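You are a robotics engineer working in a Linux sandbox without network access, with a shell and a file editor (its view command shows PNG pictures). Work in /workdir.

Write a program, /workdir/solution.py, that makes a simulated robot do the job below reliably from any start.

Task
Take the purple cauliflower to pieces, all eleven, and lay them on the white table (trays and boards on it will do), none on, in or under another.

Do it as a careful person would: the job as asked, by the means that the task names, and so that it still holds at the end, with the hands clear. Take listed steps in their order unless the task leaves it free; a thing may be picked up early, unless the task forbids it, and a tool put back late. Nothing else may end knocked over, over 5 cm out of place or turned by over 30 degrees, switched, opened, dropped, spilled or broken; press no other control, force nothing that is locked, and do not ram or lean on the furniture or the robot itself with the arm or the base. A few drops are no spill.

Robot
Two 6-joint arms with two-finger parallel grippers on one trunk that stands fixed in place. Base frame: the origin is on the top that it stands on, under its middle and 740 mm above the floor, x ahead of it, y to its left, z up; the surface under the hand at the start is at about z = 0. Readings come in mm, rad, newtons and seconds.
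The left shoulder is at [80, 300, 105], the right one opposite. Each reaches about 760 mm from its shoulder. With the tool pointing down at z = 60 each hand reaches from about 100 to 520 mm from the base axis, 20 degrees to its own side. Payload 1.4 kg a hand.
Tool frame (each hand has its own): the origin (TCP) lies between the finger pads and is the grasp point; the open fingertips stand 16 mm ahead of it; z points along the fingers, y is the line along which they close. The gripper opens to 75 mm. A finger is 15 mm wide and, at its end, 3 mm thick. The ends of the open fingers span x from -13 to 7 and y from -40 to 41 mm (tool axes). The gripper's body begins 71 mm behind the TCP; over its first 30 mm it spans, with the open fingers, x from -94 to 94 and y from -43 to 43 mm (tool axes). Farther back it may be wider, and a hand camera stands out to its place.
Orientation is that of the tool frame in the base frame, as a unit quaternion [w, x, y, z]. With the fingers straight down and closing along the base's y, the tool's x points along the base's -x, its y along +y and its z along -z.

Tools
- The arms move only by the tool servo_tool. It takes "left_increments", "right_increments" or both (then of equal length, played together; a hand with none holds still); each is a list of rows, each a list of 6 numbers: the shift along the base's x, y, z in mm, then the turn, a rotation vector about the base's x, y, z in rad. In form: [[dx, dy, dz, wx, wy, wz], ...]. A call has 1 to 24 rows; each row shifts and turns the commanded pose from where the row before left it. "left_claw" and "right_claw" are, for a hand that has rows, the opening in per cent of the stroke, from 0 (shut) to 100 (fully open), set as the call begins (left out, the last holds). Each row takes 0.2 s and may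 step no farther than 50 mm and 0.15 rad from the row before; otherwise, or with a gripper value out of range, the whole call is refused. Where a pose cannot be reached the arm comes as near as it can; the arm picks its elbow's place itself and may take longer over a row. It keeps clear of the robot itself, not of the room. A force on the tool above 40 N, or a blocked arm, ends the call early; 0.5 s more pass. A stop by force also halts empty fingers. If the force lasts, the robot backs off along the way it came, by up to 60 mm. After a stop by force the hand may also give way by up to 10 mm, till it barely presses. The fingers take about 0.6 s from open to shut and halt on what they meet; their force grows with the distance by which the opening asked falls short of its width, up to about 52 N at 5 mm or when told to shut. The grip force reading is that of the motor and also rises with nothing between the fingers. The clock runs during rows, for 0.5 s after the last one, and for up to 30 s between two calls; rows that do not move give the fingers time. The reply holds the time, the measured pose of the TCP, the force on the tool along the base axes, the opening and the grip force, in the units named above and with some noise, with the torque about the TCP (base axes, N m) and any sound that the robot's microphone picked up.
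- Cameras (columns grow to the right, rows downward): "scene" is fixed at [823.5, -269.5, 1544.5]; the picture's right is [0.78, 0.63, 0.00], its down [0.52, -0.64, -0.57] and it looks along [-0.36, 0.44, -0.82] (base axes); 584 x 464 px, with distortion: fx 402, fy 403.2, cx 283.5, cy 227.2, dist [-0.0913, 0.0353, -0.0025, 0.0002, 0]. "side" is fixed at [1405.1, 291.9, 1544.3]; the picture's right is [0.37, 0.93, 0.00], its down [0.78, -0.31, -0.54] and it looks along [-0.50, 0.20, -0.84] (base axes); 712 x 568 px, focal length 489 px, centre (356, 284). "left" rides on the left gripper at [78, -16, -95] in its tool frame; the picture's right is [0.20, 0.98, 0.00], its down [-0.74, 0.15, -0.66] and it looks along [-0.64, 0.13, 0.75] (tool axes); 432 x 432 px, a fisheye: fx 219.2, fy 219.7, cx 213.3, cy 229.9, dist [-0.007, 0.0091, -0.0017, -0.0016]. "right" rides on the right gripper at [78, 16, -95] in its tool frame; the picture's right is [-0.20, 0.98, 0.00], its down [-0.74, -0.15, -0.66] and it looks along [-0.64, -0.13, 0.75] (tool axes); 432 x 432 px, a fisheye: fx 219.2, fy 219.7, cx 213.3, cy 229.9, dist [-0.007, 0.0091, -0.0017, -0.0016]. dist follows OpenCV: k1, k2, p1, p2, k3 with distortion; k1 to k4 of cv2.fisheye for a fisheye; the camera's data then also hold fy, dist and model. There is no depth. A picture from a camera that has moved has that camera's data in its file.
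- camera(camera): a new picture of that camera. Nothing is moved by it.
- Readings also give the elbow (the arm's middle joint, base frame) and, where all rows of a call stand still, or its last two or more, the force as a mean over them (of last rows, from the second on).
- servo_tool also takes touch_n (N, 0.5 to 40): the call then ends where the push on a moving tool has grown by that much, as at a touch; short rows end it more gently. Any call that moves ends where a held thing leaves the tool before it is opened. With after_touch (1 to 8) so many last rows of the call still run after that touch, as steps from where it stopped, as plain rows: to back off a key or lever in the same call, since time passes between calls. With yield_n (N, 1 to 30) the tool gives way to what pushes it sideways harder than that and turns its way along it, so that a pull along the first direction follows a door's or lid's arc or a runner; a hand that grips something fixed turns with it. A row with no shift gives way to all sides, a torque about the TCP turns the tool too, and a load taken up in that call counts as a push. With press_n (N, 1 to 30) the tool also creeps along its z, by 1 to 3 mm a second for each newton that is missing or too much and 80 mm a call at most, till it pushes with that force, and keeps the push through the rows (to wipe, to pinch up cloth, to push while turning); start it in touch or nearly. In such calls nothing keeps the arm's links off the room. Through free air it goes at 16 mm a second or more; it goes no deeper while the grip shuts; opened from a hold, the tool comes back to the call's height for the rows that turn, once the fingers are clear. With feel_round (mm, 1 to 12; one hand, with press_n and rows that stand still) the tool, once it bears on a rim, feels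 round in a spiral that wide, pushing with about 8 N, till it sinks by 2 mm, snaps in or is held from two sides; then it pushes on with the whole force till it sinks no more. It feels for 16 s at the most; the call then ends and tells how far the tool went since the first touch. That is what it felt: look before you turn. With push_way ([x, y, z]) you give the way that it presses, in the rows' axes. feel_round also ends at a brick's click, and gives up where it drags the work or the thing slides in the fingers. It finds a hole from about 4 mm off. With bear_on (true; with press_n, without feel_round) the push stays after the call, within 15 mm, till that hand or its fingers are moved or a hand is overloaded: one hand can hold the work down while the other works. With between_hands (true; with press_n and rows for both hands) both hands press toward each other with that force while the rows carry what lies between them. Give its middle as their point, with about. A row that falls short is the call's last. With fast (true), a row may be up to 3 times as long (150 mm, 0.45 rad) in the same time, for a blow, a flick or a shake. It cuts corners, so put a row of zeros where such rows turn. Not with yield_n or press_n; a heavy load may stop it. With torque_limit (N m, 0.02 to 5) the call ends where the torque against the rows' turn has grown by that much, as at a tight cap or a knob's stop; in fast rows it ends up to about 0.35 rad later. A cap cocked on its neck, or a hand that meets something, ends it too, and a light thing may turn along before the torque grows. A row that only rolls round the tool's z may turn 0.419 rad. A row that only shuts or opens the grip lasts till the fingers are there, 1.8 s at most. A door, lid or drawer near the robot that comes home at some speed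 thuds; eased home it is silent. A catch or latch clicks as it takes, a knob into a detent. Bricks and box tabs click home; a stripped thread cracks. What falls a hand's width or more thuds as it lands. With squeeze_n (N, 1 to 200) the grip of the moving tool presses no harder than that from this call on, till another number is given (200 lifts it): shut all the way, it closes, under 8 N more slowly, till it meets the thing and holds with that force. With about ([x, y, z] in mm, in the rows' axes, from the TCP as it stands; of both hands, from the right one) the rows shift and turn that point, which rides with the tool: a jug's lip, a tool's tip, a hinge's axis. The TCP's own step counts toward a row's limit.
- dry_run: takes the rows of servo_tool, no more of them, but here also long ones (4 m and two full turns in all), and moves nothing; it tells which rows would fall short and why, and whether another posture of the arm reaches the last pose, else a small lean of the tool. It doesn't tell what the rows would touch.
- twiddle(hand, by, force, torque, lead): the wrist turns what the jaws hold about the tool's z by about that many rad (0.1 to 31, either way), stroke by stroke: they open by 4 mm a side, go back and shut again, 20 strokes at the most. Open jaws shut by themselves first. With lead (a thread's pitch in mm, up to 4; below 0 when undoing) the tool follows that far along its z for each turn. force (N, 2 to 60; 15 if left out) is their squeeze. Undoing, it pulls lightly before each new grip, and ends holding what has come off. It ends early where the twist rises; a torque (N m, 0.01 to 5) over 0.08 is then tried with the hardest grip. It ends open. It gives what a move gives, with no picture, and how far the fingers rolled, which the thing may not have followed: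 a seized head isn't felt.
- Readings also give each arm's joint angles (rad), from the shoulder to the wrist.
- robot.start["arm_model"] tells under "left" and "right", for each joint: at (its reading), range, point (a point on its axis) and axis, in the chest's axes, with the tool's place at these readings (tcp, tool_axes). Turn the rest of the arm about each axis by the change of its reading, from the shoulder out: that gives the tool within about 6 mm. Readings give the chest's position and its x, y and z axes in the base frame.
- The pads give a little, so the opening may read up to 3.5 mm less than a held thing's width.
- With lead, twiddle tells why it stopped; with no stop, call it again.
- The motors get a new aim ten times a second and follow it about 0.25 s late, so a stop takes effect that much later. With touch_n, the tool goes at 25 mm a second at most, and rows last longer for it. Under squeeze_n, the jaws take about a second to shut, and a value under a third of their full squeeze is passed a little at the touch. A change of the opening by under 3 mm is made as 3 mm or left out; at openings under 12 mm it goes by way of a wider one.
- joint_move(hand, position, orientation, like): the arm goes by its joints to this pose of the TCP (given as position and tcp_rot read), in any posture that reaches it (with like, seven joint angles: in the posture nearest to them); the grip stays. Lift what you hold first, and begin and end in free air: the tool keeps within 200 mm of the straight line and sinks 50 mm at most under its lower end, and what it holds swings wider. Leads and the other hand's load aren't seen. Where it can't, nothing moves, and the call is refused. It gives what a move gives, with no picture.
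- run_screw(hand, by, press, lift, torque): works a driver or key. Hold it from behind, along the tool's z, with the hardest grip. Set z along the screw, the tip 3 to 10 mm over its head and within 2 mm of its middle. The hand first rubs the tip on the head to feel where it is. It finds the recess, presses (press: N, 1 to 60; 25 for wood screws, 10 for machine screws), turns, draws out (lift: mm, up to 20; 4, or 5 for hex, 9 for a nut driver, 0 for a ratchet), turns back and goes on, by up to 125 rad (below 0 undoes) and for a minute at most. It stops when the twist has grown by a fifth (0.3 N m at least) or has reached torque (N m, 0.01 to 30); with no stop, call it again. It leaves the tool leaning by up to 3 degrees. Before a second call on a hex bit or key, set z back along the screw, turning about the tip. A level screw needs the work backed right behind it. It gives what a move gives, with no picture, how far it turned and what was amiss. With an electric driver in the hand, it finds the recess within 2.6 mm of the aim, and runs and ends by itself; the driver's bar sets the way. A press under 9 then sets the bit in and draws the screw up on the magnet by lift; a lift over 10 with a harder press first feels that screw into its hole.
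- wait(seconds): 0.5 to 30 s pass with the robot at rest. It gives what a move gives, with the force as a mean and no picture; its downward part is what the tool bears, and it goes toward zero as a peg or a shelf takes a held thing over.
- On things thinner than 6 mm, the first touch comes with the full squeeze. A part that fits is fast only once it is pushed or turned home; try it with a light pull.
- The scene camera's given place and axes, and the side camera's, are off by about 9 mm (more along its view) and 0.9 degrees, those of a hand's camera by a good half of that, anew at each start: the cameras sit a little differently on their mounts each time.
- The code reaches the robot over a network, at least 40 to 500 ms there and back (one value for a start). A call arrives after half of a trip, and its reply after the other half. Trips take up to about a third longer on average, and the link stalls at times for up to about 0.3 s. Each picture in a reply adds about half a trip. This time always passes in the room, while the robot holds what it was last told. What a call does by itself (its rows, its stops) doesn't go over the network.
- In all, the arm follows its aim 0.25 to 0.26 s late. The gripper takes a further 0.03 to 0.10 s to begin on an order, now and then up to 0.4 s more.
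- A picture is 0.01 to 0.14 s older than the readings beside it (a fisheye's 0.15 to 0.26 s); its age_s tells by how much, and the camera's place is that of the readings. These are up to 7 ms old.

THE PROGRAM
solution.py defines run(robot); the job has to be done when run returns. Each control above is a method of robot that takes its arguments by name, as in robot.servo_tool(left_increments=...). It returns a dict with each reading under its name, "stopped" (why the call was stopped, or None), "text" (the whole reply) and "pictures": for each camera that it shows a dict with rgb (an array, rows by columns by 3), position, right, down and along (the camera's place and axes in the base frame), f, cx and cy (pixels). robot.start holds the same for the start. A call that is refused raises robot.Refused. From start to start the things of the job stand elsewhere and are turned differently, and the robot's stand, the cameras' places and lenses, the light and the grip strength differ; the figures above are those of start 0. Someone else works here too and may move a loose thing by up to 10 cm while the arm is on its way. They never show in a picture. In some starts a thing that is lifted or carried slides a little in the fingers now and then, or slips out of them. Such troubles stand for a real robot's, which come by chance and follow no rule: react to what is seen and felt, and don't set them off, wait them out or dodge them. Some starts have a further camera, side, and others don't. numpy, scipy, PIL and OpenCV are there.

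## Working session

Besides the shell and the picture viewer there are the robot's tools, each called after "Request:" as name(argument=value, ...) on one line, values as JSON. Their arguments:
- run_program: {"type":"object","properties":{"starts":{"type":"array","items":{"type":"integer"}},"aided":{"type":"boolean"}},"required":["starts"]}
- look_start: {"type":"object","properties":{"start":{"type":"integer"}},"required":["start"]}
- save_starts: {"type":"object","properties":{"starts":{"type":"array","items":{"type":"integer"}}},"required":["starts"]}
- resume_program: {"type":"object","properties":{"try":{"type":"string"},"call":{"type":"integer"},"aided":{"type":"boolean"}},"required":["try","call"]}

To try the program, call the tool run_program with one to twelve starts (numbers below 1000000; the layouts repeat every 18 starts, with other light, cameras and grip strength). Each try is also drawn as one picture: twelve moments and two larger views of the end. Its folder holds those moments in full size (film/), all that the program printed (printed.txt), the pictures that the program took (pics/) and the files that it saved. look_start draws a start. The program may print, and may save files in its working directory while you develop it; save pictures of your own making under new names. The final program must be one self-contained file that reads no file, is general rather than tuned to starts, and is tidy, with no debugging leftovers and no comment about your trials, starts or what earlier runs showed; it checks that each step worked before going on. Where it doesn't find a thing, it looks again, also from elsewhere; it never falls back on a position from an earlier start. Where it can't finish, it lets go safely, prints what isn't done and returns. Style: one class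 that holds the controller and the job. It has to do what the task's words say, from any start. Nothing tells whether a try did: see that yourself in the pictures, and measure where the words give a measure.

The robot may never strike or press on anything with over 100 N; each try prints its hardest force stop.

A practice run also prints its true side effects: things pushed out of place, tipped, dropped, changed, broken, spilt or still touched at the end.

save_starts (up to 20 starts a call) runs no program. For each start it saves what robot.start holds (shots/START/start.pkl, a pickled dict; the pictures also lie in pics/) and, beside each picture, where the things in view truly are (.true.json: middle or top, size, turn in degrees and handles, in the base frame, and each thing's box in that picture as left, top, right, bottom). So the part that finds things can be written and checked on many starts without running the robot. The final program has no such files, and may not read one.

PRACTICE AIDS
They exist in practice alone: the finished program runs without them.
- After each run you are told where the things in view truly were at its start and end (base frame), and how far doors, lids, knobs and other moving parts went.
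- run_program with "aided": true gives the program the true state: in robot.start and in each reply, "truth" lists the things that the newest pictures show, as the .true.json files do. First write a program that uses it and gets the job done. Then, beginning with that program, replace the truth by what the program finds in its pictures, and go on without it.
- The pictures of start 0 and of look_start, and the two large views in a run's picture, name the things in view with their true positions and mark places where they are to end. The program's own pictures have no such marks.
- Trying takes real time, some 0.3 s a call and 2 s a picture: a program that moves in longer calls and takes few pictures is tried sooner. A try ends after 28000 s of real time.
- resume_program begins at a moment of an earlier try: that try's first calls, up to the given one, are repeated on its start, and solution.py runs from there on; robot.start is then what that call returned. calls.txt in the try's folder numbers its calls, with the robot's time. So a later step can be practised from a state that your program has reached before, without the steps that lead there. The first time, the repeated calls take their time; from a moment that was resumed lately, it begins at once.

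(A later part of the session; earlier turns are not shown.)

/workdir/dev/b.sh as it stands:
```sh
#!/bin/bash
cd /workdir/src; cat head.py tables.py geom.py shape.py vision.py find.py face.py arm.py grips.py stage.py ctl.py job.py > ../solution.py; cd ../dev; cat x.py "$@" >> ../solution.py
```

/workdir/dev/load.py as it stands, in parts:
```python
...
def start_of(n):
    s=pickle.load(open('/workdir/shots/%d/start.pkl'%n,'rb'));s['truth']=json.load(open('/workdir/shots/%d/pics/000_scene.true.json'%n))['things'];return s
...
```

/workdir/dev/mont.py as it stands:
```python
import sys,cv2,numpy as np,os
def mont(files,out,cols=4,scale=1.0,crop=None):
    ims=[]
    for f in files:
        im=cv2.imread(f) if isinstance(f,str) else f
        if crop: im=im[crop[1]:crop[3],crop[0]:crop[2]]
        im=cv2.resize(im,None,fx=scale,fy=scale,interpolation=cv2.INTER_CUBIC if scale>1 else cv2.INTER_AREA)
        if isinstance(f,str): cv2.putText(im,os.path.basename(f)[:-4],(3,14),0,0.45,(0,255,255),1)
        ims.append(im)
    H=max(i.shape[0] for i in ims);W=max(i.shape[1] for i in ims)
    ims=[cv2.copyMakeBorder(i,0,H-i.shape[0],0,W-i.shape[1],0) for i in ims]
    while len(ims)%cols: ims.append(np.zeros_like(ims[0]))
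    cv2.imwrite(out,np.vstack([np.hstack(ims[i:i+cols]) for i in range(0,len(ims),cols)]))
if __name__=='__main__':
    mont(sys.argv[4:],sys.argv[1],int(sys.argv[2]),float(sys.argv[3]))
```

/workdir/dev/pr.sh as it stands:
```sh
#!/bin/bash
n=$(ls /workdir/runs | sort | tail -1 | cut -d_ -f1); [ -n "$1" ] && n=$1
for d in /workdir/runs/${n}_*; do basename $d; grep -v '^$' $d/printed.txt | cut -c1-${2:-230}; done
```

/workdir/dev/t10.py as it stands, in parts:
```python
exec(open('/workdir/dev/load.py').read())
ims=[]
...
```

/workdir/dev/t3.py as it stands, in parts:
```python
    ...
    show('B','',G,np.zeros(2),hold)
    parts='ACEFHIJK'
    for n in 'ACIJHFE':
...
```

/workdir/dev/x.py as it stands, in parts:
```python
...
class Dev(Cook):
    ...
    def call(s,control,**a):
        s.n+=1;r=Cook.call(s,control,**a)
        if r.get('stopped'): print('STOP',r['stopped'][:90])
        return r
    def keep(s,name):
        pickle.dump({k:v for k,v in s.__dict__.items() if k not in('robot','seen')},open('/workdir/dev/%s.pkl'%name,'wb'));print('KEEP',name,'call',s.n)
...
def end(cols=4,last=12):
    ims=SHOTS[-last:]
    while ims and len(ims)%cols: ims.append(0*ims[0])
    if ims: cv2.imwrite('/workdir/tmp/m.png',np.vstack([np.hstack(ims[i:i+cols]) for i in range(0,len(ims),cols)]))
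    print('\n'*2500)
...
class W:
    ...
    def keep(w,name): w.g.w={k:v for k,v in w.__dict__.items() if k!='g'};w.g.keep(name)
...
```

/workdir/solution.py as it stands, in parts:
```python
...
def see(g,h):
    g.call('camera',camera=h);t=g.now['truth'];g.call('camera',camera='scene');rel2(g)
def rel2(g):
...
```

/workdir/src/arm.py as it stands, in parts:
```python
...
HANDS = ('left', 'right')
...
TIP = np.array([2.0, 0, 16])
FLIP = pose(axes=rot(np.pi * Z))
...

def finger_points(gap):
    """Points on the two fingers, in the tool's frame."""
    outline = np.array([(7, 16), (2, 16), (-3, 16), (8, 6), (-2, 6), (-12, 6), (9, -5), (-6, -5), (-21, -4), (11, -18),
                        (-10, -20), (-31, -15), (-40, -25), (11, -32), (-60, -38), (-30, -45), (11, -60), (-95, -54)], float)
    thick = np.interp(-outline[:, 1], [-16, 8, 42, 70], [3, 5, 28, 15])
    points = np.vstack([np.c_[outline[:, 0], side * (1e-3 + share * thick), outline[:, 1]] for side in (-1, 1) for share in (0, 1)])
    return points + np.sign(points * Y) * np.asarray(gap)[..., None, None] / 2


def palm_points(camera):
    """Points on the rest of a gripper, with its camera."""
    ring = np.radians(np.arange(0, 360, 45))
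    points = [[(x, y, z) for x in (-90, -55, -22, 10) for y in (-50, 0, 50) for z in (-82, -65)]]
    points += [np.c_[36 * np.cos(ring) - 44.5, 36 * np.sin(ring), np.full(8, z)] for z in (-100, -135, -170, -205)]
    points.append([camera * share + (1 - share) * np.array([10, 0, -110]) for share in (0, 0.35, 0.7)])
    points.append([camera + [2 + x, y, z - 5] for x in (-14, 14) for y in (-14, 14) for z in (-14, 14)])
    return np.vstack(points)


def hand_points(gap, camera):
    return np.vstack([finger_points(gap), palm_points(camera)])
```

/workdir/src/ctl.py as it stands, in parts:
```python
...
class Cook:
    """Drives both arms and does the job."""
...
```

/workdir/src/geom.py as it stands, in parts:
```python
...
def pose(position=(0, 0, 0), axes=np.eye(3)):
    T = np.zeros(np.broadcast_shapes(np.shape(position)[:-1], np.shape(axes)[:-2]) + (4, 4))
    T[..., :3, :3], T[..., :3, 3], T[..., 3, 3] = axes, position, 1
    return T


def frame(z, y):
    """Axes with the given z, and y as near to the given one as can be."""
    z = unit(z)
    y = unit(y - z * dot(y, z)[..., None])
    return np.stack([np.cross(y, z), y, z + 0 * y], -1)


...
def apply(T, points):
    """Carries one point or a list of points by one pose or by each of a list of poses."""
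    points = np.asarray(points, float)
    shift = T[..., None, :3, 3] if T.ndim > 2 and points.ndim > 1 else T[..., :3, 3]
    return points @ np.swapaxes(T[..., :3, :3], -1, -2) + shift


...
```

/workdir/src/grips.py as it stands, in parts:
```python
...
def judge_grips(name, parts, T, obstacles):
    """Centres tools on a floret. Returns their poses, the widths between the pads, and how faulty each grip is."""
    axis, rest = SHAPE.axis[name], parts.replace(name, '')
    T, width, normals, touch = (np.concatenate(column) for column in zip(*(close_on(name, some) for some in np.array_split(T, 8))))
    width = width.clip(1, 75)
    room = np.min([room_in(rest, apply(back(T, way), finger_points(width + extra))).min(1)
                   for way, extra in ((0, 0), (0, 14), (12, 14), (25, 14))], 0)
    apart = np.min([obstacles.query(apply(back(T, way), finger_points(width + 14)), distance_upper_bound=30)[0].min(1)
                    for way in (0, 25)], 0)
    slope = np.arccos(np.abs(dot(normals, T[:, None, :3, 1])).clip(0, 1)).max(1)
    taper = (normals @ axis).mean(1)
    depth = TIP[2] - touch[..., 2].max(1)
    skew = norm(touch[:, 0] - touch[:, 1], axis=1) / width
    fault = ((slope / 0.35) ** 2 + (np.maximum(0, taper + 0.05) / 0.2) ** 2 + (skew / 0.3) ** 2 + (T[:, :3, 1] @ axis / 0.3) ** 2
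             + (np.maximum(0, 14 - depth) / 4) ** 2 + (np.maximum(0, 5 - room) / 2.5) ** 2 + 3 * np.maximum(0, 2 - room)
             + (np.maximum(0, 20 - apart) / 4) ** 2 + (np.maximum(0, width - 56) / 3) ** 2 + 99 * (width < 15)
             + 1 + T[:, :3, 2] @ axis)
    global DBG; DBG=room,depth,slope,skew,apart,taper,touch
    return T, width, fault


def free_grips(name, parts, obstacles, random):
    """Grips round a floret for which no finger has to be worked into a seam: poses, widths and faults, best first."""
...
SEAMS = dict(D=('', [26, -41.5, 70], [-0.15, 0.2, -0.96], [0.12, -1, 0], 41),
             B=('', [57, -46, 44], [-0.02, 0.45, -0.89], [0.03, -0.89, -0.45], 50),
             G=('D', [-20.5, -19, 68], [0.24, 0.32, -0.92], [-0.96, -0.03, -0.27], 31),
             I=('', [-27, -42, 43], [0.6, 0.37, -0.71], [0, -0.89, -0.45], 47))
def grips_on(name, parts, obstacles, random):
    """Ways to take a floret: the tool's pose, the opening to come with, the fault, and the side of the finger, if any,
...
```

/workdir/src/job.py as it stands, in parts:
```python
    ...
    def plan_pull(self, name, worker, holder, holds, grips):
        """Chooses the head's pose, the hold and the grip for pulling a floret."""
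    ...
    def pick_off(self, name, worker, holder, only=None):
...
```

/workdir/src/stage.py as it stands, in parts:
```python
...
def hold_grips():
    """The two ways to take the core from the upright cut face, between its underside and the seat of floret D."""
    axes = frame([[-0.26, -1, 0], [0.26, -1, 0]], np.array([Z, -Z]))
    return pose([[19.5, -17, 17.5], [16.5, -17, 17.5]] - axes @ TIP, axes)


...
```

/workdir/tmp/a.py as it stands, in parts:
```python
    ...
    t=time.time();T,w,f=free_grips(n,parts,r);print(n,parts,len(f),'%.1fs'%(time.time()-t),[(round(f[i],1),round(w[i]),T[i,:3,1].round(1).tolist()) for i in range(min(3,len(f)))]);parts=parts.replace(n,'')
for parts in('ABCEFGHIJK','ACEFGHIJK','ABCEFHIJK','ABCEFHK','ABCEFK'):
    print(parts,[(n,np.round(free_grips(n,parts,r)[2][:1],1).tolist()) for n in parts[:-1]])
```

Request:
resume_program(try="082_start0", call=138, aided=true)

```text
start 0: the program ran to its end; ended at 264 s after 55 calls; force stops 0; side effects: cf core is still touched; floret p2 is still touched; floret p8 is still touched; picture: runs/085_start0/film.png
truly, at the start (base frame, mm): white table top [468.0, -45.0, 0.0], turned 0.0 degrees; purple cauliflower middle [436.0, 103.0, 31.0], turned 4.0 degrees; purple floret middle [498.0, 108.0, 30.0], turned 4.0 degrees; purple floret middle [487.0, 105.0, 55.0], turned 4.0 degrees; purple floret middle [488.0, 82.0, 33.0], turned 4.0 degrees; purple floret middle [461.0, 104.0, 71.0], turned 4.0 degrees; purple floret middle [467.0, 81.0, 56.0], turned 4.0 degrees; purple floret middle [464.0, 65.0, 32.0], turned 4.0 degrees; purple floret middle [435.0, 95.0, 67.0], turned 4.0 degrees; purple floret middle [438.0, 69.0, 38.0], turned 4.0 degrees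; purple floret middle [417.0, 98.0, 55.0], turned 4.0 degrees; purple floret middle [419.0, 80.0, 35.0], turned 4.0 degrees; yellow parts board middle [458.0, 87.0, 6.0], turned -176.0 degrees
truly, at the end (base frame, mm): white table top [468.0, -45.0, 0.0], turned 0.0 degrees; purple cauliflower middle [378.0, -92.0, 279.0], turned -28.0 degrees; purple floret middle [431.0, -121.0, 292.0], turned -28.0 degrees; purple floret middle [427.0, -116.0, 265.0], turned -28.0 degrees; purple floret middle [433.0, -94.0, 286.0], turned -28.0 degrees; purple floret middle [387.0, 297.0, 27.0], turned -97.0 degrees; purple floret middle [418.0, -85.0, 261.0], turned -28.0 degrees; purple floret middle [417.0, -68.0, 282.0], turned -26.0 degrees; purple floret middle [499.0, 282.0, 20.0], turned -88.0 degrees; purple floret middle [416.0, 41.0, 115.0], turned 7.0 degrees; purple floret middle [366.0, -81.0, 253.0], turned -28.0 degrees; purple floret middle [372.0, -64.0, 273.0], turned -28.0 degrees; yellow parts board middle [458.0, 87.0, 6.0], turned -176.0 degrees
```

```bash
cd /workdir; dev/pr.sh
```

```text
085_start0
KEEP c0_nearH call 152
in tips [ -1.7 -56.6 -15.5] [ -2.6 -34.2  56.6] z [0.67, 0.71, -0.21] g72.5/0 F [-1. -1.  0.] a0.53 
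     C[0, 0, 2]
sq5 tips [  0.3 -54.5 -11.7] [ -0.7 -33.5  54. ] z [0.65, 0.73, -0.22] g66.0/2 F [-1. -2.  0.] a0.60 
     C[1, 1, 1]
sq10 tips [ -0.2 -54.5 -11.8] [ -2.  -34.4  52.5] z [0.64, 0.73, -0.21] g64.4/12 F [-2. -2. -0.] a0.59 
     C[0, 0, 2]
sq15 tips [ -1.5 -54.8 -12.1] [ -2.6 -34.9  52.1] z [0.65, 0.73, -0.21] g64.2/12 F [-2. -2. -0.] a0.48 
     C[0, 0, 2]
sq20 tips [ -1.5 -54.2 -12.1] [ -2.7 -35.   51.6] z [0.66, 0.72, -0.21] g63.5/17 F [-2. -3. -0.] a0.46 
     C[0, 1, 2]
sq26 tips [ -4.3 -52.4  -5.4] [ -5.  -38.   40.3] z [0.68, 0.7, -0.21] g44.9/21 F [-2. -3. -1.] a0.53 heard: pop, pop
     K[1, 1, 1] C[0, 0, 2] F[-1, 1, 3] H[-1, -1, 0]
F14 tips [ -4.2 -52.9  -5. ] [ -5.3 -39.3  38.9] z [0.71, 0.68, -0.19] g43.0/24 F [ 1.  6. -5.] a0.50 
     C[0, 0, 2] F[-1, 1, 2] H[-1, -1, -1]
F22 tips [ -2.7 -52.4  -4.4] [ -4.6 -38.9  39.1] z [0.7, 0.69, -0.18] g42.6/23 F [ 1. 12. -8.] a0.52 
     C[0, 0, 2] F[-1, 0, 2] H[-1, -1, 0]
F30 tips [ -1.9 -53.9  -2.7] [ -5.2 -40.6  39.7] z [0.71, 0.69, -0.16] g41.6/22 F [  3.  17. -11.] a0.55 
     K[1, 1, 1] C[0, 0, 2] F[-1, 1, 3] H[-2, -1, -1]
F38 tips [ -27.4 -121.9  175.1] [ -42.4 -105.1  210.4] z [0.91, 0.35, 0.22] g38.9/22 F [ 3.  6. -5.] a0.44 
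     F[-1, 0, 1] H[-56, -99, 152]
```

```bash
cd /workdir; python3 - <<'E'
s=open('src/arm.py').read()
a=s.index('def finger_points'); b=s.index('def palm_points')
new='''def finger_points(gap, spacing=12):
    """Points on the two fingers, in the tool's frame."""
    outline = []
    for z in np.r_[np.arange(16, -26, -spacing), -38, -58]:
        edges = np.interp(-z, [-16, -6, 4, 25, 38, 54], [-3, -12, -21, -40, -60, -95]), np.interp(-z, [-16, 18], [7, 11])
        outline += [(x, z) for x in np.linspace(*edges, int((edges[1] - edges[0]) / (spacing * (1.6 - z / 30))) + 2)]
    x, z = np.array(outline).T
    thick = np.interp(-z, [-16, 8, 42, 70], [3, 5, 28, 15])
    points = np.vstack([np.c_[x, side * (1e-3 + share * thick), z] for side in (-1, 1) for share in (0, 1)])
    return points + np.sign(points * Y) * np.asarray(gap)[..., None, None] / 2


'''
open('src/arm.py','w').write(s[:a]+new+s[b:])
s=open('src/grips.py').read()
s=s.replace("finger_points(width + extra)","finger_points(width + extra, 5)").replace("for way, extra in ((0, 0), (0, 14), (12, 14), (25, 14))]","for way, extra in ((0, 0), (0, 14), (15, 14))]")
open('src/grips.py','w').write(s)
E
cat > dev/t11.py <<'E'
exec(open('/workdir/dev/load.py').read())
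rnd=np.random.default_rng(0);print(len(finger_points(0)),len(finger_points(0,5)))
ob=cKDTree(apply(hold_grips()[0],hand_points(37,np.array([78,16,-95.]))))
t=time.time()
R=frame([.66,.72,-.21],[0,.3,.95])
for RR in(R,R@FLIP[:3,:3]):
  T=pose(np.array([-2.1,-44.6,19.7])-RR@TIP,RR)[None];print(judge_grips('H','ABCEFHIJK',np.repeat(T,8,0),ob)[1][0],[d[0] for d in DBG[:6]])
for parts,ns in [('ABCEFHIJK','ABHI'),('ACEFHIJK','AC'),('CEFHIJK','CE'),('EFHIJK','E'),('FHIJK','F'),('HIJK','HIJ'),('IJK','IJ'),('IK','I'),('JK','J'),('HJK','HJ')]:
    print(parts)
    for n in ns:
        T,w,f=free_grips(n,parts,ob,rnd);judge_grips(n,parts,T,ob)
        for i in (0,):
            tips=apply(T[i],[TIP+Y*w[i]/2,TIP-Y*w[i]/2])
            print('  ',n,'f%.1f w%.0f'%(f[i],w[i]),'room %.1f depth %.0f slope %.2f skew %.2f apart %.0f taper %.2f'%tuple(d[i] for d in DBG[:6]),'z',T[i][:3,2].round(2).tolist(),'y',T[i][:3,1].round(2).tolist(),tips.round().tolist())
print(time.time()-t)
E
python3 dev/t11.py
```

```text
76 228
58.48846710011644 [np.float32(0.8352578), np.float64(13.876641790038393), np.float64(0.16984962508870313), np.float64(0.11437982316247992), np.float64(inf), np.float64(0.061060964923731254)]
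55.74743601131429 [np.float32(-4.149923), np.float64(17.096073144137314), np.float64(0.5483855594612085), np.float64(0.04330227332660798), np.float64(29.926476884831164), np.float64(-0.08611073618999111)]
ABCEFHIJK
   A f4.4 w41 room 5.0 depth 13 slope 0.57 skew 0.15 apart 26 taper 0.10 z [-0.98, 0.07, 0.16] y [-0.18, -0.52, -0.84] [[56.0, -9.0, -8.0], [63.0, 12.0, 27.0]]
   B f2.9 w42 room 4.5 depth 11 slope 0.39 skew 0.22 apart 25 taper 0.08 z [-0.63, 0.41, -0.66] y [0.77, 0.38, -0.51] [[65.0, 13.0, 43.0], [32.0, -3.0, 64.0]]
   H f2.2 w58 room 2.8 depth 13 slope 0.19 skew 0.12 apart inf taper -0.03 z [0.28, 0.94, -0.2] y [0.02, -0.21, -0.98] [[-0.0, -53.0, -4.0], [-1.0, -41.0, 52.0]]
   I f4.7 w38 room 7.7 depth 19 slope 0.52 skew 0.06 apart 18 taper 0.17 z [0.2, 0.21, -0.96] y [0.38, 0.88, 0.28] [[-33.0, 12.0, 39.0], [-47.0, -22.0, 29.0]]
ACEFHIJK
   A f0.1 w36 room 13.4 depth 14 slope 0.06 skew 0.02 apart 22 taper -0.04 z [-0.94, 0.32, -0.15] y [-0.14, 0.05, 0.99] [[57.0, -4.0, 33.0], [62.0, -5.0, -3.0]]
   C f0.8 w44 room 3.6 depth 16 slope 0.14 skew 0.10 apart inf taper -0.02 z [-0.42, 0.89, -0.18] y [0.05, -0.18, -0.98] [[70.0, -32.0, -4.0], [67.0, -24.0, 39.0]]
CEFHIJK
   C f0.8 w45 room 4.5 depth 13 slope 0.24 skew 0.08 apart 28 taper -0.03 z [-0.86, 0.47, -0.18] y [-0.01, -0.37, -0.93] [[53.0, -42.0, -7.0], [54.0, -25.0, 35.0]]
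   E f1.9 w45 room 3.1 depth 15 slope 0.39 skew 0.08 apart 25 taper -0.07 z [-0.34, 0.68, -0.65] y [0.93, 0.36, -0.11] [[40.0, -17.0, 57.0], [-1.0, -33.0, 61.0]]
EFHIJK
   E f0.4 w45 room 6.7 depth 15 slope 0.16 skew 0.11 apart 26 taper -0.04 z [-0.17, 0.8, -0.57] y [-0.84, 0.19, 0.51] [[8.0, -30.0, 54.0], [46.0, -39.0, 31.0]]
FHIJK
   F f0.4 w41 room 6.8 depth 15 slope 0.16 skew 0.02 apart inf taper -0.06 z [-0.29, 0.95, -0.1] y [0.09, 0.13, 0.99] [[27.0, -52.0, 38.0], [24.0, -57.0, -2.0]]
HIJK
   H f0.6 w57 room 11.3 depth 15 slope 0.22 skew 0.03 apart 26 taper -0.10 z [0.08, 0.94, -0.34] y [-0.09, -0.33, -0.94] [[9.0, -60.0, -6.0], [14.0, -41.0, 48.0]]
   I f3.3 w22 room 10.5 depth 13 slope 0.40 skew 0.19 apart 20 taper 0.15 z [0.41, 0.59, -0.7] y [0.9, -0.14, 0.41] [[-12.0, 6.0, 57.0], [-32.0, 9.0, 48.0]]
   J f10.0 w46 room 1.8 depth 7 slope 0.37 skew 0.15 apart inf taper 0.21 z [0.31, 0.94, 0.15] y [0.02, -0.16, 0.99] [[-37.0, -35.0, 47.0], [-38.0, -28.0, 2.0]]
IJK
   I f4.8 w22 room 12.5 depth 12 slope 0.38 skew 0.11 apart 15 taper 0.14 z [0.35, 0.38, -0.86] y [0.94, -0.15, 0.31] [[-10.0, 6.0, 52.0], [-30.0, 9.0, 45.0]]
   J f3.2 w23 room 3.2 depth 14 slope 0.17 skew 0.15 apart inf taper 0.13 z [0.26, 0.61, -0.75] y [-0.95, 0.31, -0.07] [[-34.0, -43.0, -8.0], [-12.0, -51.0, -6.0]]
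IK
   I f0.3 w45 room 9.1 depth 14 slope 0.04 skew 0.04 apart 19 taper -0.00 z [0.69, 0.36, -0.62] y [-0.09, 0.9, 0.43] [[-25.0, 8.0, 45.0], [-21.0, -33.0, 26.0]]
JK
   J f0.4 w46 room 5.5 depth 17 slope 0.17 skew 0.08 apart 26 taper 0.00 z [0.74, 0.62, -0.27] y [0.11, 0.28, 0.95] [[-13.0, -23.0, 38.0], [-18.0, -36.0, -6.0]]
HJK
   H f0.3 w57 room 7.7 depth 15 slope 0.06 skew 0.07 apart 28 taper -0.03 z [0.07, 0.95, -0.32] y [0.1, -0.32, -0.94] [[14.0, -58.0, -3.0], [8.0, -39.0, 50.0]]
   J f0.6 w46 room 4.7 depth 12 slope 0.21 skew 0.06 apart inf taper -0.07 z [0.72, 0.65, -0.25] y [0.07, 0.3, 0.95] [[-23.0, -24.0, 38.0], [-26.0, -37.0, -5.0]]
8.614867210388184
```

View /workdir/tmp/m.png

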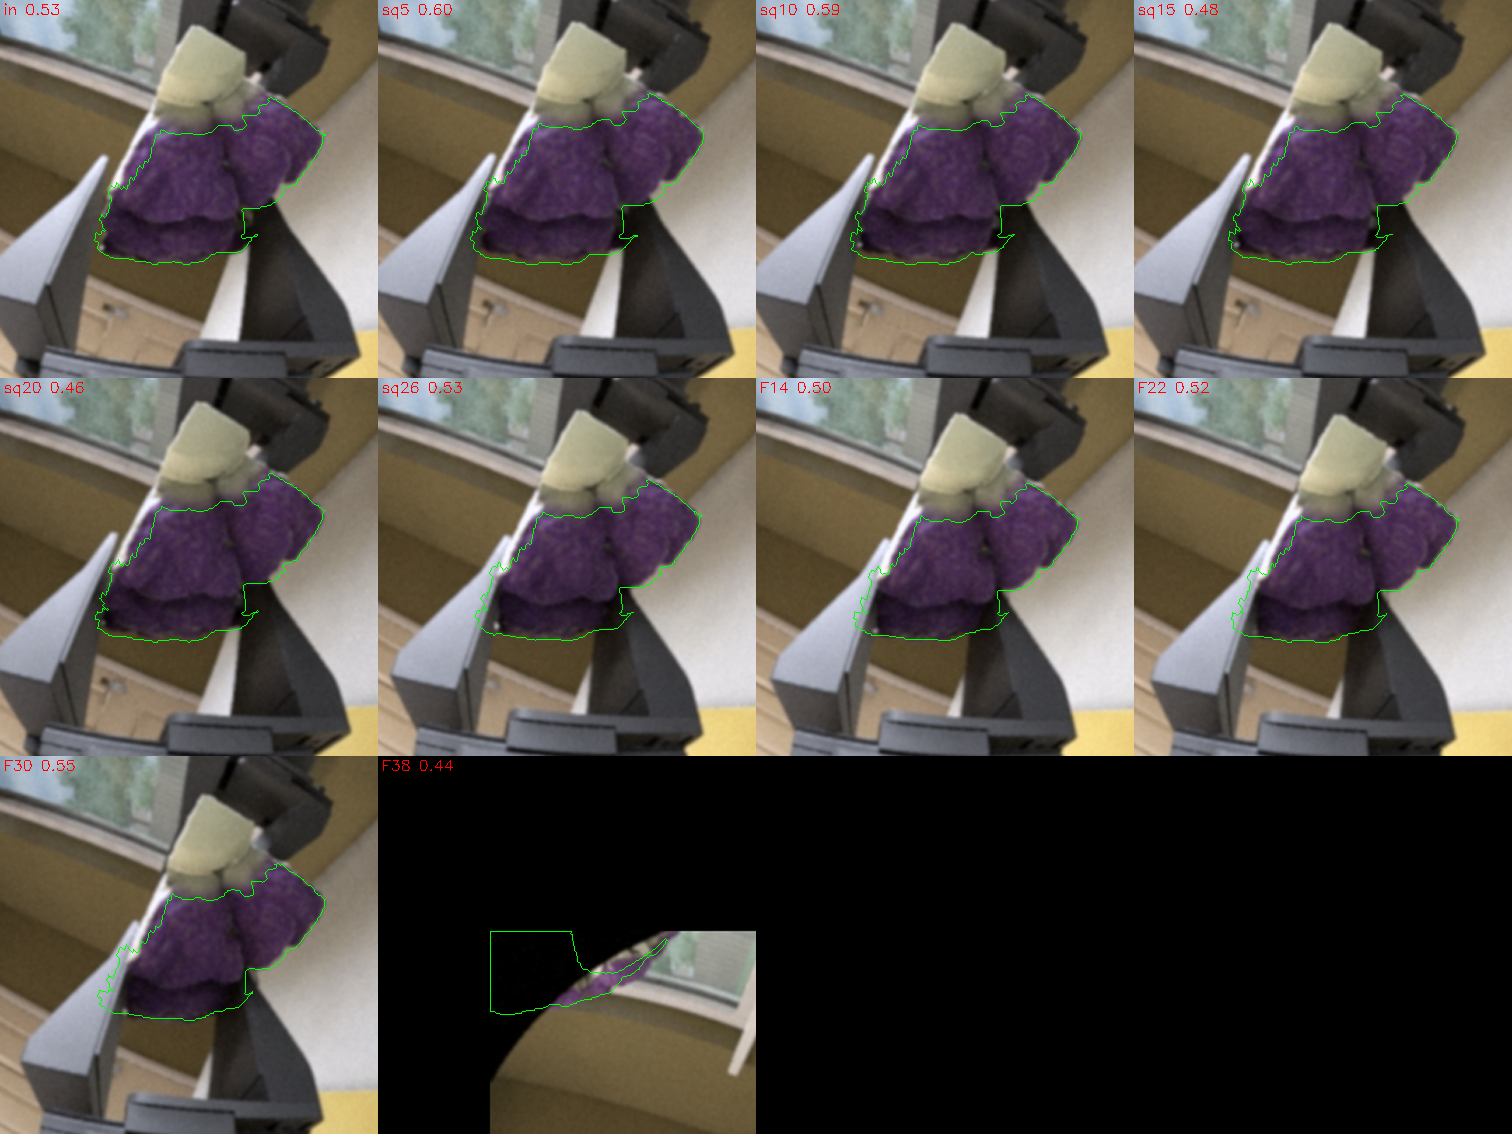

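```bash
cd /workdir; for r in 060 061 066 067 069 070 072 073; do echo == $r; grep -v '^$' runs/${r}_start0/printed.txt | grep -E 'tips|gap' | cut -c1-130 | head -9; done
```

```text
== 060
near tips [ 26.5 -44.2  77.2] [22.7  5.7 88.5] z [-0.15, 0.21, -0.97] g48.3/0 F [1. 3. 1.] a0.67 
down tips [ 25.3 -42.9  72.1] [20.6  6.9 83.2] z [-0.15, 0.2, -0.97] g48.3/0 F [2. 2. 0.] a0.72 
press tips [ 25.8 -42.6  69.8] [21.3  7.1 81.4] z [-0.15, 0.21, -0.97] g48.3/0 F [2. 2. 2.] a0.73 
shut tips [ 24.8 -37.6  70.8] [21.4 -3.1 79.2] z [-0.15, 0.22, -0.96] g32.7/8 F [1. 1. 2.] a0.69 
wig tips [ 24.9 -37.   68.9] [22.  -2.2 79.6] z [-0.13, 0.28, -0.95] g33.6/8 F [ 0. -3.  7.] a0.70 
wig tips [ 25.4 -33.7  59. ] [22.7  1.1 71.3] z [-0.14, 0.32, -0.94] g34.0/9 F [-0. -4. 10.] a0.69 
wig tips [ 25.3 -27.3  56.2] [22.9  6.  70. ] z [-0.14, 0.37, -0.92] g33.1/6 F [ 1. -5. 14.] a0.71 heard: pop
== 061
D press tips [ 26.6 -42.9  69.2] [21.3  6.7 81.6] z [-0.14, 0.23, -0.96] g48.3/0 F [2. 2. 4.] a0.71 
shut tips [ 25.2 -39.3  70. ] [21.9 -3.1 78.9] z [-0.14, 0.22, -0.96] g34.5/8 F [1. 0. 4.] a0.61 
wig tips [ 25.8 -37.2  66.5] [23.4 -0.9 78. ] z [-0.13, 0.29, -0.95] g35.2/6 F [-0. -3.  7.] a0.68 
wig tips [ 24.7 -36.6  63.8] [24.3 -0.6 76.6] z [-0.11, 0.33, -0.94] g35.2/6 F [-1. -5. 12.] a0.68 
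wig tips [ 24.8 -35.6  62.1] [23.4  0.1 75.5] z [-0.13, 0.34, -0.93] g35.2/5 F [-0. -6. 15.] a0.69 
wig tips [ 25.2 -34.3  60.7] [23.4  1.  74.8] z [-0.13, 0.36, -0.92] g35.0/5 F [-0. -6. 17.] a0.67 
wig tips [ 25.1 -34.   59.9] [23.4  1.1 74.4] z [-0.14, 0.37, -0.92] g35.0/4 F [-0. -7. 19.] a0.70 
wig tips [ 25.7 -27.9  52.4] [23.8  5.5 68.2] z [-0.13, 0.42, -0.9] g34.0/3 F [-1. -5. 19.] a0.71 heard: pop
out tips [ 24.9 -28.8  52.7] [23.   3.1 67.4] z [-0.14, 0.41, -0.9] g32.2/10 F [-2. -3. 12.] a0.61 
== 066
0 tips [ 34.  -30.6  59.5] [30.8  2.8 68.3] z [-0.13, 0.24, -0.96] g31.7/6 F [-2. -2. -2.] a0.68 
open tips [ 31.4 -33.8  61.7] [30.2  7.7 72.1] z [-0.12, 0.24, -0.96] g39.8/0 F [-1. -2. -1.] a0.69 heard: pop
up tips [ 37.6 -35.9  89.1] [34.7  5.5 99.4] z [-0.11, 0.23, -0.97] g39.8/0 F [-2. -2. -1.] a0.75 
D press tips [ 27.2 -45.7  70.3] [22.6  4.7 81.4] z [-0.16, 0.2, -0.97] g48.8/0 F [2. 0. 7.] a0.70 
shut tips [ 26.  -39.6  69. ] [22.  -5.3 76.6] z [-0.15, 0.2, -0.97] g32.4/8 F [1. 0. 4.] a0.66 
up tips [ 26.1 -40.   69.7] [22.  -5.6 77. ] z [-0.15, 0.19, -0.97] g32.4/8 F [-2. -3. -1.] a0.65 
up tips [ 25.4 -42.8  79.4] [22.  -8.4 86.4] z [-0.15, 0.18, -0.97] g32.2/8 F [-2. -2. -1.] a0.68 
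== 067
open tips [ 31.3 -33.9  62.8] [30.7  7.7 73.1] z [-0.12, 0.24, -0.96] g39.8/0 F [-1. -3. -1.] a0.68 heard: pop
out tips [ 36.2 -34.2 110.7] [ 36.8  -1.5 119. ] z [-0.11, 0.25, -0.96] g30.8/9 F [-1. -1. -1.] a0.65 
lay gap 30.8
B press tips [ 57.3 -49.4  41.9] [55.8  4.2 68.5] z [-0.02, 0.44, -0.9] g56.8/0 F [ 0. -1.  4.] a0.70 
shut tips [ 58.4 -40.6  44.4] [57.1 -1.5 63.9] z [-0.03, 0.45, -0.89] g40.7/4 F [ 0. -0.  5.] a0.67 
wig12 tips [ 58.8 -33.4  32.9] [58.   4.7 51.2] z [-0.04, 0.43, -0.9] g39.3/6 F [-1. -0.  9.] a0.69 
wig16 tips [ 58.4 -29.8  27. ] [59.1  7.5 45.5] z [-0.02, 0.44, -0.9] g38.6/5 F [-0. -1. 16.] a0.69 
wig18 tips [ 58.5 -28.3  24.1] [58.2  8.8 47.2] z [-0.02, 0.53, -0.85] g40.7/5 F [-1. -3. 21.] a0.70 heard: pop, pop
open tips [ 58.9 -29.4  25.5] [59.1 13.5 54.6] z [-0.02, 0.56, -0.83] g48.8/0 F [-0. -1.  4.] a0.63 
== 069
B press tips [ 58.2 -48.5  42.1] [57.3  5.  68.7] z [-0.02, 0.45, -0.89] g56.8/0 F [ 1. -1.  6.] a0.69 
wig tips [ 59.9 -32.7  33.2] [59.1  5.4 53.1] z [-0.02, 0.46, -0.89] g40.0/7 F [-1. -1. 10.] a0.62 
open tips [ 59.6 -36.2  30.5] [58.9 10.6 54.7] z [-0.03, 0.46, -0.89] g49.7/0 F [-0. -0. 10.] a0.67 
tilt tips [ 59.7 -32.2  26. ] [59.3 11.5 54.7] z [-0.01, 0.55, -0.84] g49.2/0 F [-1.  0. 14.] a0.66 heard: snap
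tilt tips [ 59.5 -31.4  26.3] [59.2 10.1 58. ] z [-0.01, 0.61, -0.79] g49.2/0 F [-1. -1. 16.] a0.68 
tilt tips [ 59.  -30.8  26.5] [59.4  7.7 61.4] z [-0.01, 0.67, -0.74] g49.0/0 F [-1. -2. 17.] a0.68 
tilt tips [ 58.8 -29.8  27.3] [57.9  6.  65. ] z [-0.03, 0.72, -0.69] g49.0/0 F [-2. -2. 17.] a0.70 heard: pop
== 070
start tips [ 59.1 -32.6  33.4] [58.5  5.5 53.2] z [-0.02, 0.46, -0.89] g40.0/7 F [-1. -1. 10.] a0.66 taken
lifted tips [ 58.8 -30.4  34.6] [58.7  3.  53.6] z [-0.07, 0.49, -0.87] g35.4/17 F [-2. -1. -4.] a0.70 
staged tips [ 58.6 -30.8  33.7] [58.9  2.8 52.5] z [-0.09, 0.49, -0.87] g35.4/18 F [ 1.  0. -1.] a0.69 
far tips [ 12.   62.2 -19.2] [20.1 50.1 57.5] z [-0.0, -0.99, -0.16] g75.0/0 F [-2.  0.  1.] a0.00 
near tips [ 15.2  29.6 -11.1] [24.2 21.  65.9] z [-0.0, -0.99, -0.11] g75.0/0 F [-0.  0.  1.] a0.00 
== 072
near tips [  4.8  32.  -31.7] [11.3 21.2 45.3] z [0.07, -0.99, -0.15] g75.0/0 F [-0.  0. -0.] a0.54 taken
near tips [ 18.8  12.7 -12.7] [25.5  3.6 49.2] z [0.01, -0.99, -0.15] g60.0/0 F [-1. -1. -0.] a0.58 
in tips [12.8 -6.6 -7.4] [ 20.9 -13.1  54.8] z [-0.02, -0.99, -0.1] g60.0/0 F [0. 3. 1.] a0.56 
shut tips [13.3 -7.8 -3.5] [ 20.6 -12.4  35.9] z [-0.08, -0.99, -0.1] g37.3/18 F [-0.  4. -0.] a0.53 
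shut tips [13.6 -7.3 -3.1] [ 20.8 -11.8  35.7] z [-0.07, -0.99, -0.1] g36.8/40 F [-0.  4. -0.] a0.53 
w tips [ 57.  -31.5  35. ] [58.8  1.7 52. ] z [-0.16, 0.45, -0.87] g34.7/22 F [-1. -4. -2.] a0.71 
  F 12 w [-6. -2. -8.] h [7. 1. 7.] rel [ 5. -1.  5.] [-1. -0.  1.] shift [ 6. -3. -3.] gaps 34.7 36.6 
  F 18 w [-12.  -1. -14.] h [12.  0. 12.] rel [ 6. -1.  9.] [-1. -0.  1.] shift [ 8. -4. -4.] gaps 35.0 36.6 
  F 22 w [-18.  -0. -20.] h [19. -1. 18.] rel [ 7. -2. 11.] [-1. -0.  1.] shift [ 9. -5. -5.] gaps 35.0 36.6 
== 073
near tips [  4.9  32.  -31.4] [11.6 21.3 45.6] z [0.08, -0.99, -0.14] g75.0/0 F [-1.  1. -0.] a0.55 taken
near tips [ 18.3  11.1 -14.5] [24.7  2.6 47.6] z [0.01, -0.99, -0.14] g60.0/0 F [-3. -1. -0.] a0.56 
in tips [ 14.8  -7.4 -11.8] [ 22.9 -15.5  50.2] z [-0.0, -0.99, -0.13] g60.0/0 F [-0.  2. -0.] a0.53 
shut tips [16.2 -9.  -3.4] [ 22.8 -14.3  39. ] z [-0.02, -0.99, -0.12] g40.2/17 F [ 1.  3. -1.] a0.51 
shut tips [16.3 -8.8 -2.5] [ 21.5 -12.6  36.3] z [-0.07, -0.99, -0.09] g36.3/41 F [ 1.  3. -1.] a0.53 
w tips [ 57.8 -29.9  34.6] [58.8  3.9 51.3] z [-0.12, 0.44, -0.89] g34.7/22 F [-0. -3. -1.] a0.71 
  F 12 w [-5. -1. -7.] h [7. 1. 6.] rel [ 6. -1.  6.] [-1. -0.  1.] shift [ 7. -3. -3.] gaps 34.7 36.3 
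  F 18 w [-10.  -1. -11.] h [12. -0. 10.] rel [ 7. -1.  9.] [-1. -0.  1.] shift [ 8. -4. -4.] gaps 34.7 36.3 
  F 22 w [-12.   0. -14.] h [15. -1. 13.] rel [ 8. -1. 11.] [-1. -0.  1.] shift [10. -4. -4.] gaps 34.7 36.3 
```

```bash
cd /workdir; python3 - <<'E'
s=open('src/grips.py').read()
s=s.replace("(np.maximum(0, 5 - room) / 2.5) ** 2","(np.maximum(0, 9 - room) / 4) ** 2")
open('src/grips.py','w').write(s)
s=open('dev/f11.py').read()
open('dev/x.py','a').write('\n'+s[:s.index('def run')].replace("g.call('camera',camera=h);t=g.now['truth'];",""))
E
python3 dev/t11.py | tail -n +4; cat > dev/f11.py <<'E'
def run(robot):
    g=Dev(robot,'c0_offG');h,k='left','right';VERB[0]=1
    try:
        for n in 'BA':
            ok=g.pick_off(n,h,k,n=='B');see(g,h)
            if not ok: break
            g.keep('c0_off'+n)
    except Trouble as t: print('TROUBLE',t)
    end(4,12)
E
dev/b.sh f11.py
```

```text
ABCEFHIJK
   A f5.3 w37 room 4.4 depth 13 slope 0.46 skew 0.01 apart 16 taper 0.13 z [-0.99, -0.11, 0.08] y [-0.01, -0.5, -0.87] [[60.0, -7.0, -7.0], [61.0, 11.0, 26.0]]
   B f3.4 w40 room 4.6 depth 14 slope 0.40 skew 0.15 apart 21 taper 0.10 z [-0.6, 0.29, -0.74] y [0.79, 0.36, -0.5] [[63.0, 15.0, 40.0], [31.0, 0.0, 60.0]]
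   H f4.0 w58 room 3.8 depth 10 slope 0.24 skew 0.09 apart inf taper -0.16 z [0.3, 0.91, -0.28] y [0.0, -0.29, -0.96] [[-3.0, -60.0, -4.0], [-3.0, -43.0, 51.0]]
   I f4.3 w23 room 7.7 depth 12 slope 0.47 skew 0.27 apart 20 taper 0.14 z [0.43, 0.63, -0.65] y [0.89, -0.18, 0.41] [[-11.0, 4.0, 57.0], [-32.0, 8.0, 47.0]]
ACEFHIJK
   A f0.3 w37 room 8.8 depth 14 slope 0.16 skew 0.08 apart 23 taper -0.03 z [-0.95, 0.23, -0.21] y [0.2, -0.06, -0.98] [[66.0, -2.0, -4.0], [58.0, 1.0, 33.0]]
   C f1.9 w43 room 5.3 depth 15 slope 0.26 skew 0.06 apart inf taper 0.07 z [-0.44, 0.86, -0.24] y [0.01, 0.28, 0.96] [[56.0, -28.0, 37.0], [56.0, -40.0, -4.0]]
CEFHIJK
   C f1.0 w43 room 8.6 depth 14 slope 0.30 skew 0.04 apart 24 taper -0.02 z [-0.96, 0.26, -0.12] y [-0.03, -0.49, -0.87] [[49.0, -44.0, -8.0], [50.0, -23.0, 29.0]]
   E f4.1 w44 room 5.1 depth 11 slope 0.52 skew 0.09 apart 30 taper 0.06 z [-0.2, 0.54, -0.81] y [0.98, 0.05, -0.21] [[49.0, -27.0, 49.0], [6.0, -29.0, 59.0]]
EFHIJK
   E f0.7 w45 room 8.1 depth 13 slope 0.16 skew 0.12 apart 23 taper 0.03 z [-0.48, 0.35, -0.81] y [0.79, -0.23, -0.57] [[46.0, -36.0, 30.0], [10.0, -25.0, 55.0]]
FHIJK
   F f0.4 w41 room 8.5 depth 14 slope 0.21 skew 0.05 apart inf taper -0.09 z [-0.27, 0.94, -0.19] y [-0.06, -0.22, -0.97] [[40.0, -58.0, -5.0], [42.0, -50.0, 35.0]]
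HIJK
   H f0.4 w56 room 8.9 depth 15 slope 0.17 skew 0.07 apart 28 taper -0.06 z [0.08, 0.95, -0.31] y [-0.01, -0.31, -0.95] [[9.0, -57.0, -4.0], [9.0, -40.0, 49.0]]
   I f4.2 w25 room 10.5 depth 17 slope 0.52 skew 0.34 apart 18 taper 0.07 z [0.58, 0.47, -0.67] y [0.8, -0.48, 0.35] [[0.0, 3.0, 59.0], [-20.0, 16.0, 50.0]]
   J f12.8 w36 room 2.7 depth 11 slope 0.93 skew 0.22 apart inf taper 0.18 z [0.51, 0.86, -0.07] y [-0.23, 0.21, 0.95] [[-39.0, -27.0, 27.0], [-31.0, -34.0, -7.0]]
IJK
   I f5.5 w38 room 7.2 depth 11 slope 0.46 skew 0.24 apart 16 taper 0.13 z [0.17, 0.33, -0.93] y [0.53, 0.76, 0.37] [[-21.0, 7.0, 50.0], [-42.0, -22.0, 36.0]]
   J f4.3 w45 room 6.4 depth 13 slope 0.40 skew 0.06 apart inf taper 0.16 z [-0.03, 1.0, -0.07] y [-0.07, 0.07, 1.0] [[-43.0, -38.0, 42.0], [-39.0, -41.0, -2.0]]
IK
   I f0.6 w45 room 17.1 depth 12 slope 0.19 skew 0.06 apart 19 taper -0.11 z [0.51, 0.37, -0.78] y [-0.02, -0.89, -0.45] [[-9.0, -39.0, 37.0], [-8.0, 2.0, 58.0]]
JK
   J f0.5 w48 room 9.6 depth 14 slope 0.22 skew 0.04 apart 29 taper -0.07 z [0.5, 0.83, -0.24] y [-0.09, -0.23, -0.97] [[-12.0, -46.0, -3.0], [-7.0, -35.0, 43.0]]
HJK
   H f0.8 w57 room 10.3 depth 17 slope 0.29 skew 0.04 apart 23 taper -0.10 z [0.14, 0.91, -0.39] y [0.05, 0.39, 0.92] [[5.0, -36.0, 46.0], [2.0, -58.0, -6.0]]
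   J f1.3 w42 room 7.2 depth 13 slope 0.35 skew 0.01 apart inf taper -0.13 z [0.59, 0.75, -0.3] y [0.03, -0.39, -0.92] [[-21.0, -42.0, -4.0], [-22.0, -26.0, 34.0]]
8.14161729812622
```

Request:
resume_program(try="082_start0", call=138, aided=true)

```text
start 0: the program ran to its end; ended at 261 s after 26 calls; force stops 0; side effects: cf core is still touched; floret p5 does not stay where it was left; floret p2 does not stay where it was left; cf core does not stay where it was left; floret p9 does not stay where it was left; floret p3 does not stay where it was left; picture: runs/086_start0/film.png
truly, at the start (base frame, mm): white table top [468.0, -45.0, 0.0], turned 0.0 degrees; purple cauliflower middle [436.0, 103.0, 31.0], turned 4.0 degrees; purple floret middle [498.0, 108.0, 30.0], turned 4.0 degrees; purple floret middle [487.0, 105.0, 55.0], turned 4.0 degrees; purple floret middle [488.0, 82.0, 33.0], turned 4.0 degrees; purple floret middle [461.0, 104.0, 71.0], turned 4.0 degrees; purple floret middle [467.0, 81.0, 56.0], turned 4.0 degrees; purple floret middle [464.0, 65.0, 32.0], turned 4.0 degrees; purple floret middle [435.0, 95.0, 67.0], turned 4.0 degrees; purple floret middle [438.0, 69.0, 38.0], turned 4.0 degrees; purple floret middle [417.0, 98.0, 55.0], turned 4.0 degrees; purple floret middle [419.0, 80.0, 35.0], turned 4.0 degrees; yellow parts board middle [458.0, 87.0, 6.0], turned -176.0 degrees
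truly, at the end (base frame, mm): white table top [468.0, -45.0, 0.0], turned 0.0 degrees; purple cauliflower middle [294.0, -103.0, 166.0], turned 152.0 degrees; purple floret middle [243.0, -77.0, 144.0], turned 152.0 degrees; purple floret middle [259.0, -60.0, 159.0], turned 152.0 degrees; purple floret middle [267.0, -71.0, 130.0], turned 153.0 degrees; purple floret middle [387.0, 297.0, 27.0], turned -97.0 degrees; purple floret middle [289.0, -62.0, 149.0], turned 152.0 degrees; purple floret middle [295.0, -78.0, 126.0], turned 152.0 degrees; purple floret middle [499.0, 282.0, 20.0], turned -88.0 degrees; purple floret middle [315.0, -86.0, 143.0], turned 152.0 degrees; purple floret middle [318.0, -92.0, 182.0], turned 152.0 degrees; purple floret middle [323.0, -102.0, 157.0], turned 152.0 degrees; yellow parts board middle [458.0, 87.0, 6.0], turned -176.0 degrees
```

```bash
cd /workdir; dev/pr.sh
```

```text
086_start0
B cost 36.0 fault 3.0 seam 1 gap 58 [256. -63. 189.] z [-0.02, 0.45, -0.89] y [0.03, -0.89, -0.45]
    see l 0.66 [ -1.   3. -20.] [ 2. -1. -2.]
    see l 0.61 [-2.  0.  2.] [-0.  0. -0.]
    see l 0.64 [-1.  1.  2.] [-1. -1. -1.]
    see l 0.58 [-0. -0. -3.] [0. 1. 0.]
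depth 33 tips [97.9  2.3 34.2] [100.4 -16.3  20.6] z [-0.02, 0.59, -0.81] g20.2/2 F [ 5. -3.  7.]  
took tips [108.1 -13.1  19.7] [108.4 -15.8  18.3] z [-0.01, 0.46, -0.89] g0.0/26 F [-1. -2.  1.] a0.57 
   F 14 [35. 29. 55.] 2 1 0.0 36.6 0
     
```

```bash
cd /workdir; cat > dev/t12.py <<'E'
exec(open('/workdir/dev/load.py').read())
for _f in('ctl','job'): pass
exec(open('/workdir/src/ctl.py').read()+open('/workdir/src/job.py').read())
class R: pass
r=R();r.start=start_of(0);g=Cook(r);print(g.arm['left'].limits)
def seamgrips(point,z,y,width):
    axes=frame(z,y);return [SimpleNamespace(pose=pose(point-axes[:,1]*(width+8)/2-R@TIP,R),gap=width+8,fault=0.0,seam=s) for s,R in((1,axes),(-1,axes@FLIP[:3,:3]))]
cases=[('G',None,seamgrips([-15,-15,63],[.24,.25,-.94],[-.96,0,-.25],15)),('B',None,seamgrips([74,-13,37],[-.72,.23,-.66],[.68,.05,-.73],40)),('B',None,seamgrips(*SEAMS['B'][1:])),('B','ABCEFHIJK',0),('A','ACEFHIJK',0),('C','CEFHIJK',0),('E','EFHIJK',0),('F','FHIJK',0),('H','HIJK',0),('I',None,seamgrips(*SEAMS['I'][1:])),('I','IJK',0),('J','IJK',0),('I','IK',0),('J','JK',0)]
for n,parts,grips in cases:
    o=[]
    for holder in HANDS:
        worker=HANDS[holder=='left']
        for hold in hold_grips():
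            gr=grips or [x for x in grips_on(n,parts,cKDTree(apply(hold,hand_points(37,g.nominal[holder][:3,3]))),g.random) if not x.seam]
            c,T,_,b=g.plan_pull(n,worker,holder,[hold],gr);o.append('%5.1f(f%.1f)'%(c,b.fault))
    print(n,'%-10s'%parts,*o)
E
time python3 dev/t12.py
```

```text
[[-2.6 -1.5  0.  -1.5  0.  -2.1]
 [ 3.   2.1  3.1  1.5  3.1  2.1]]
G None        12.6(f0.0)   6.5(f0.0)   6.2(f0.0)   4.5(f0.0)
B None         4.7(f0.0)   5.0(f0.0)   7.3(f0.0)  11.3(f0.0)
B None        16.4(f0.0)   4.9(f0.0)   8.6(f0.0)  29.0(f0.0)
B ABCEFHIJK    9.9(f3.7)  12.7(f6.5)  14.5(f4.2)  11.1(f5.4)
A ACEFHIJK     5.3(f0.5)   7.1(f0.5)   7.9(f0.6)   7.0(f0.5)
C CEFHIJK      6.1(f1.1)   5.3(f1.8)   6.6(f1.7)   6.2(f1.1)
E EFHIJK       6.2(f0.8)   4.6(f0.4)   6.3(f0.8)   9.7(f4.4)
F FHIJK        5.2(f0.6)   4.2(f1.1)   4.4(f1.0)   4.7(f0.7)
H HIJK         6.3(f0.6)   3.9(f0.6)   4.4(f1.2)   6.0(f0.7)
I None         9.2(f0.0)   6.6(f0.0)   5.0(f0.0)   4.7(f0.0)
I IJK         14.9(f4.1)  13.5(f4.6)  12.2(f5.7)  11.7(f5.5)
J IJK         10.2(f4.9)   8.8(f3.5)   9.7(f3.5)   9.1(f3.9)
I IK          10.3(f1.3)   7.6(f0.9)   6.9(f1.4)   6.4(f1.1)
J JK           5.5(f1.0)   5.1(f0.8)   4.8(f0.7)   5.2(f0.9)
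real	0m37.118s
user	0m35.641s
sys	0m0.421s
```

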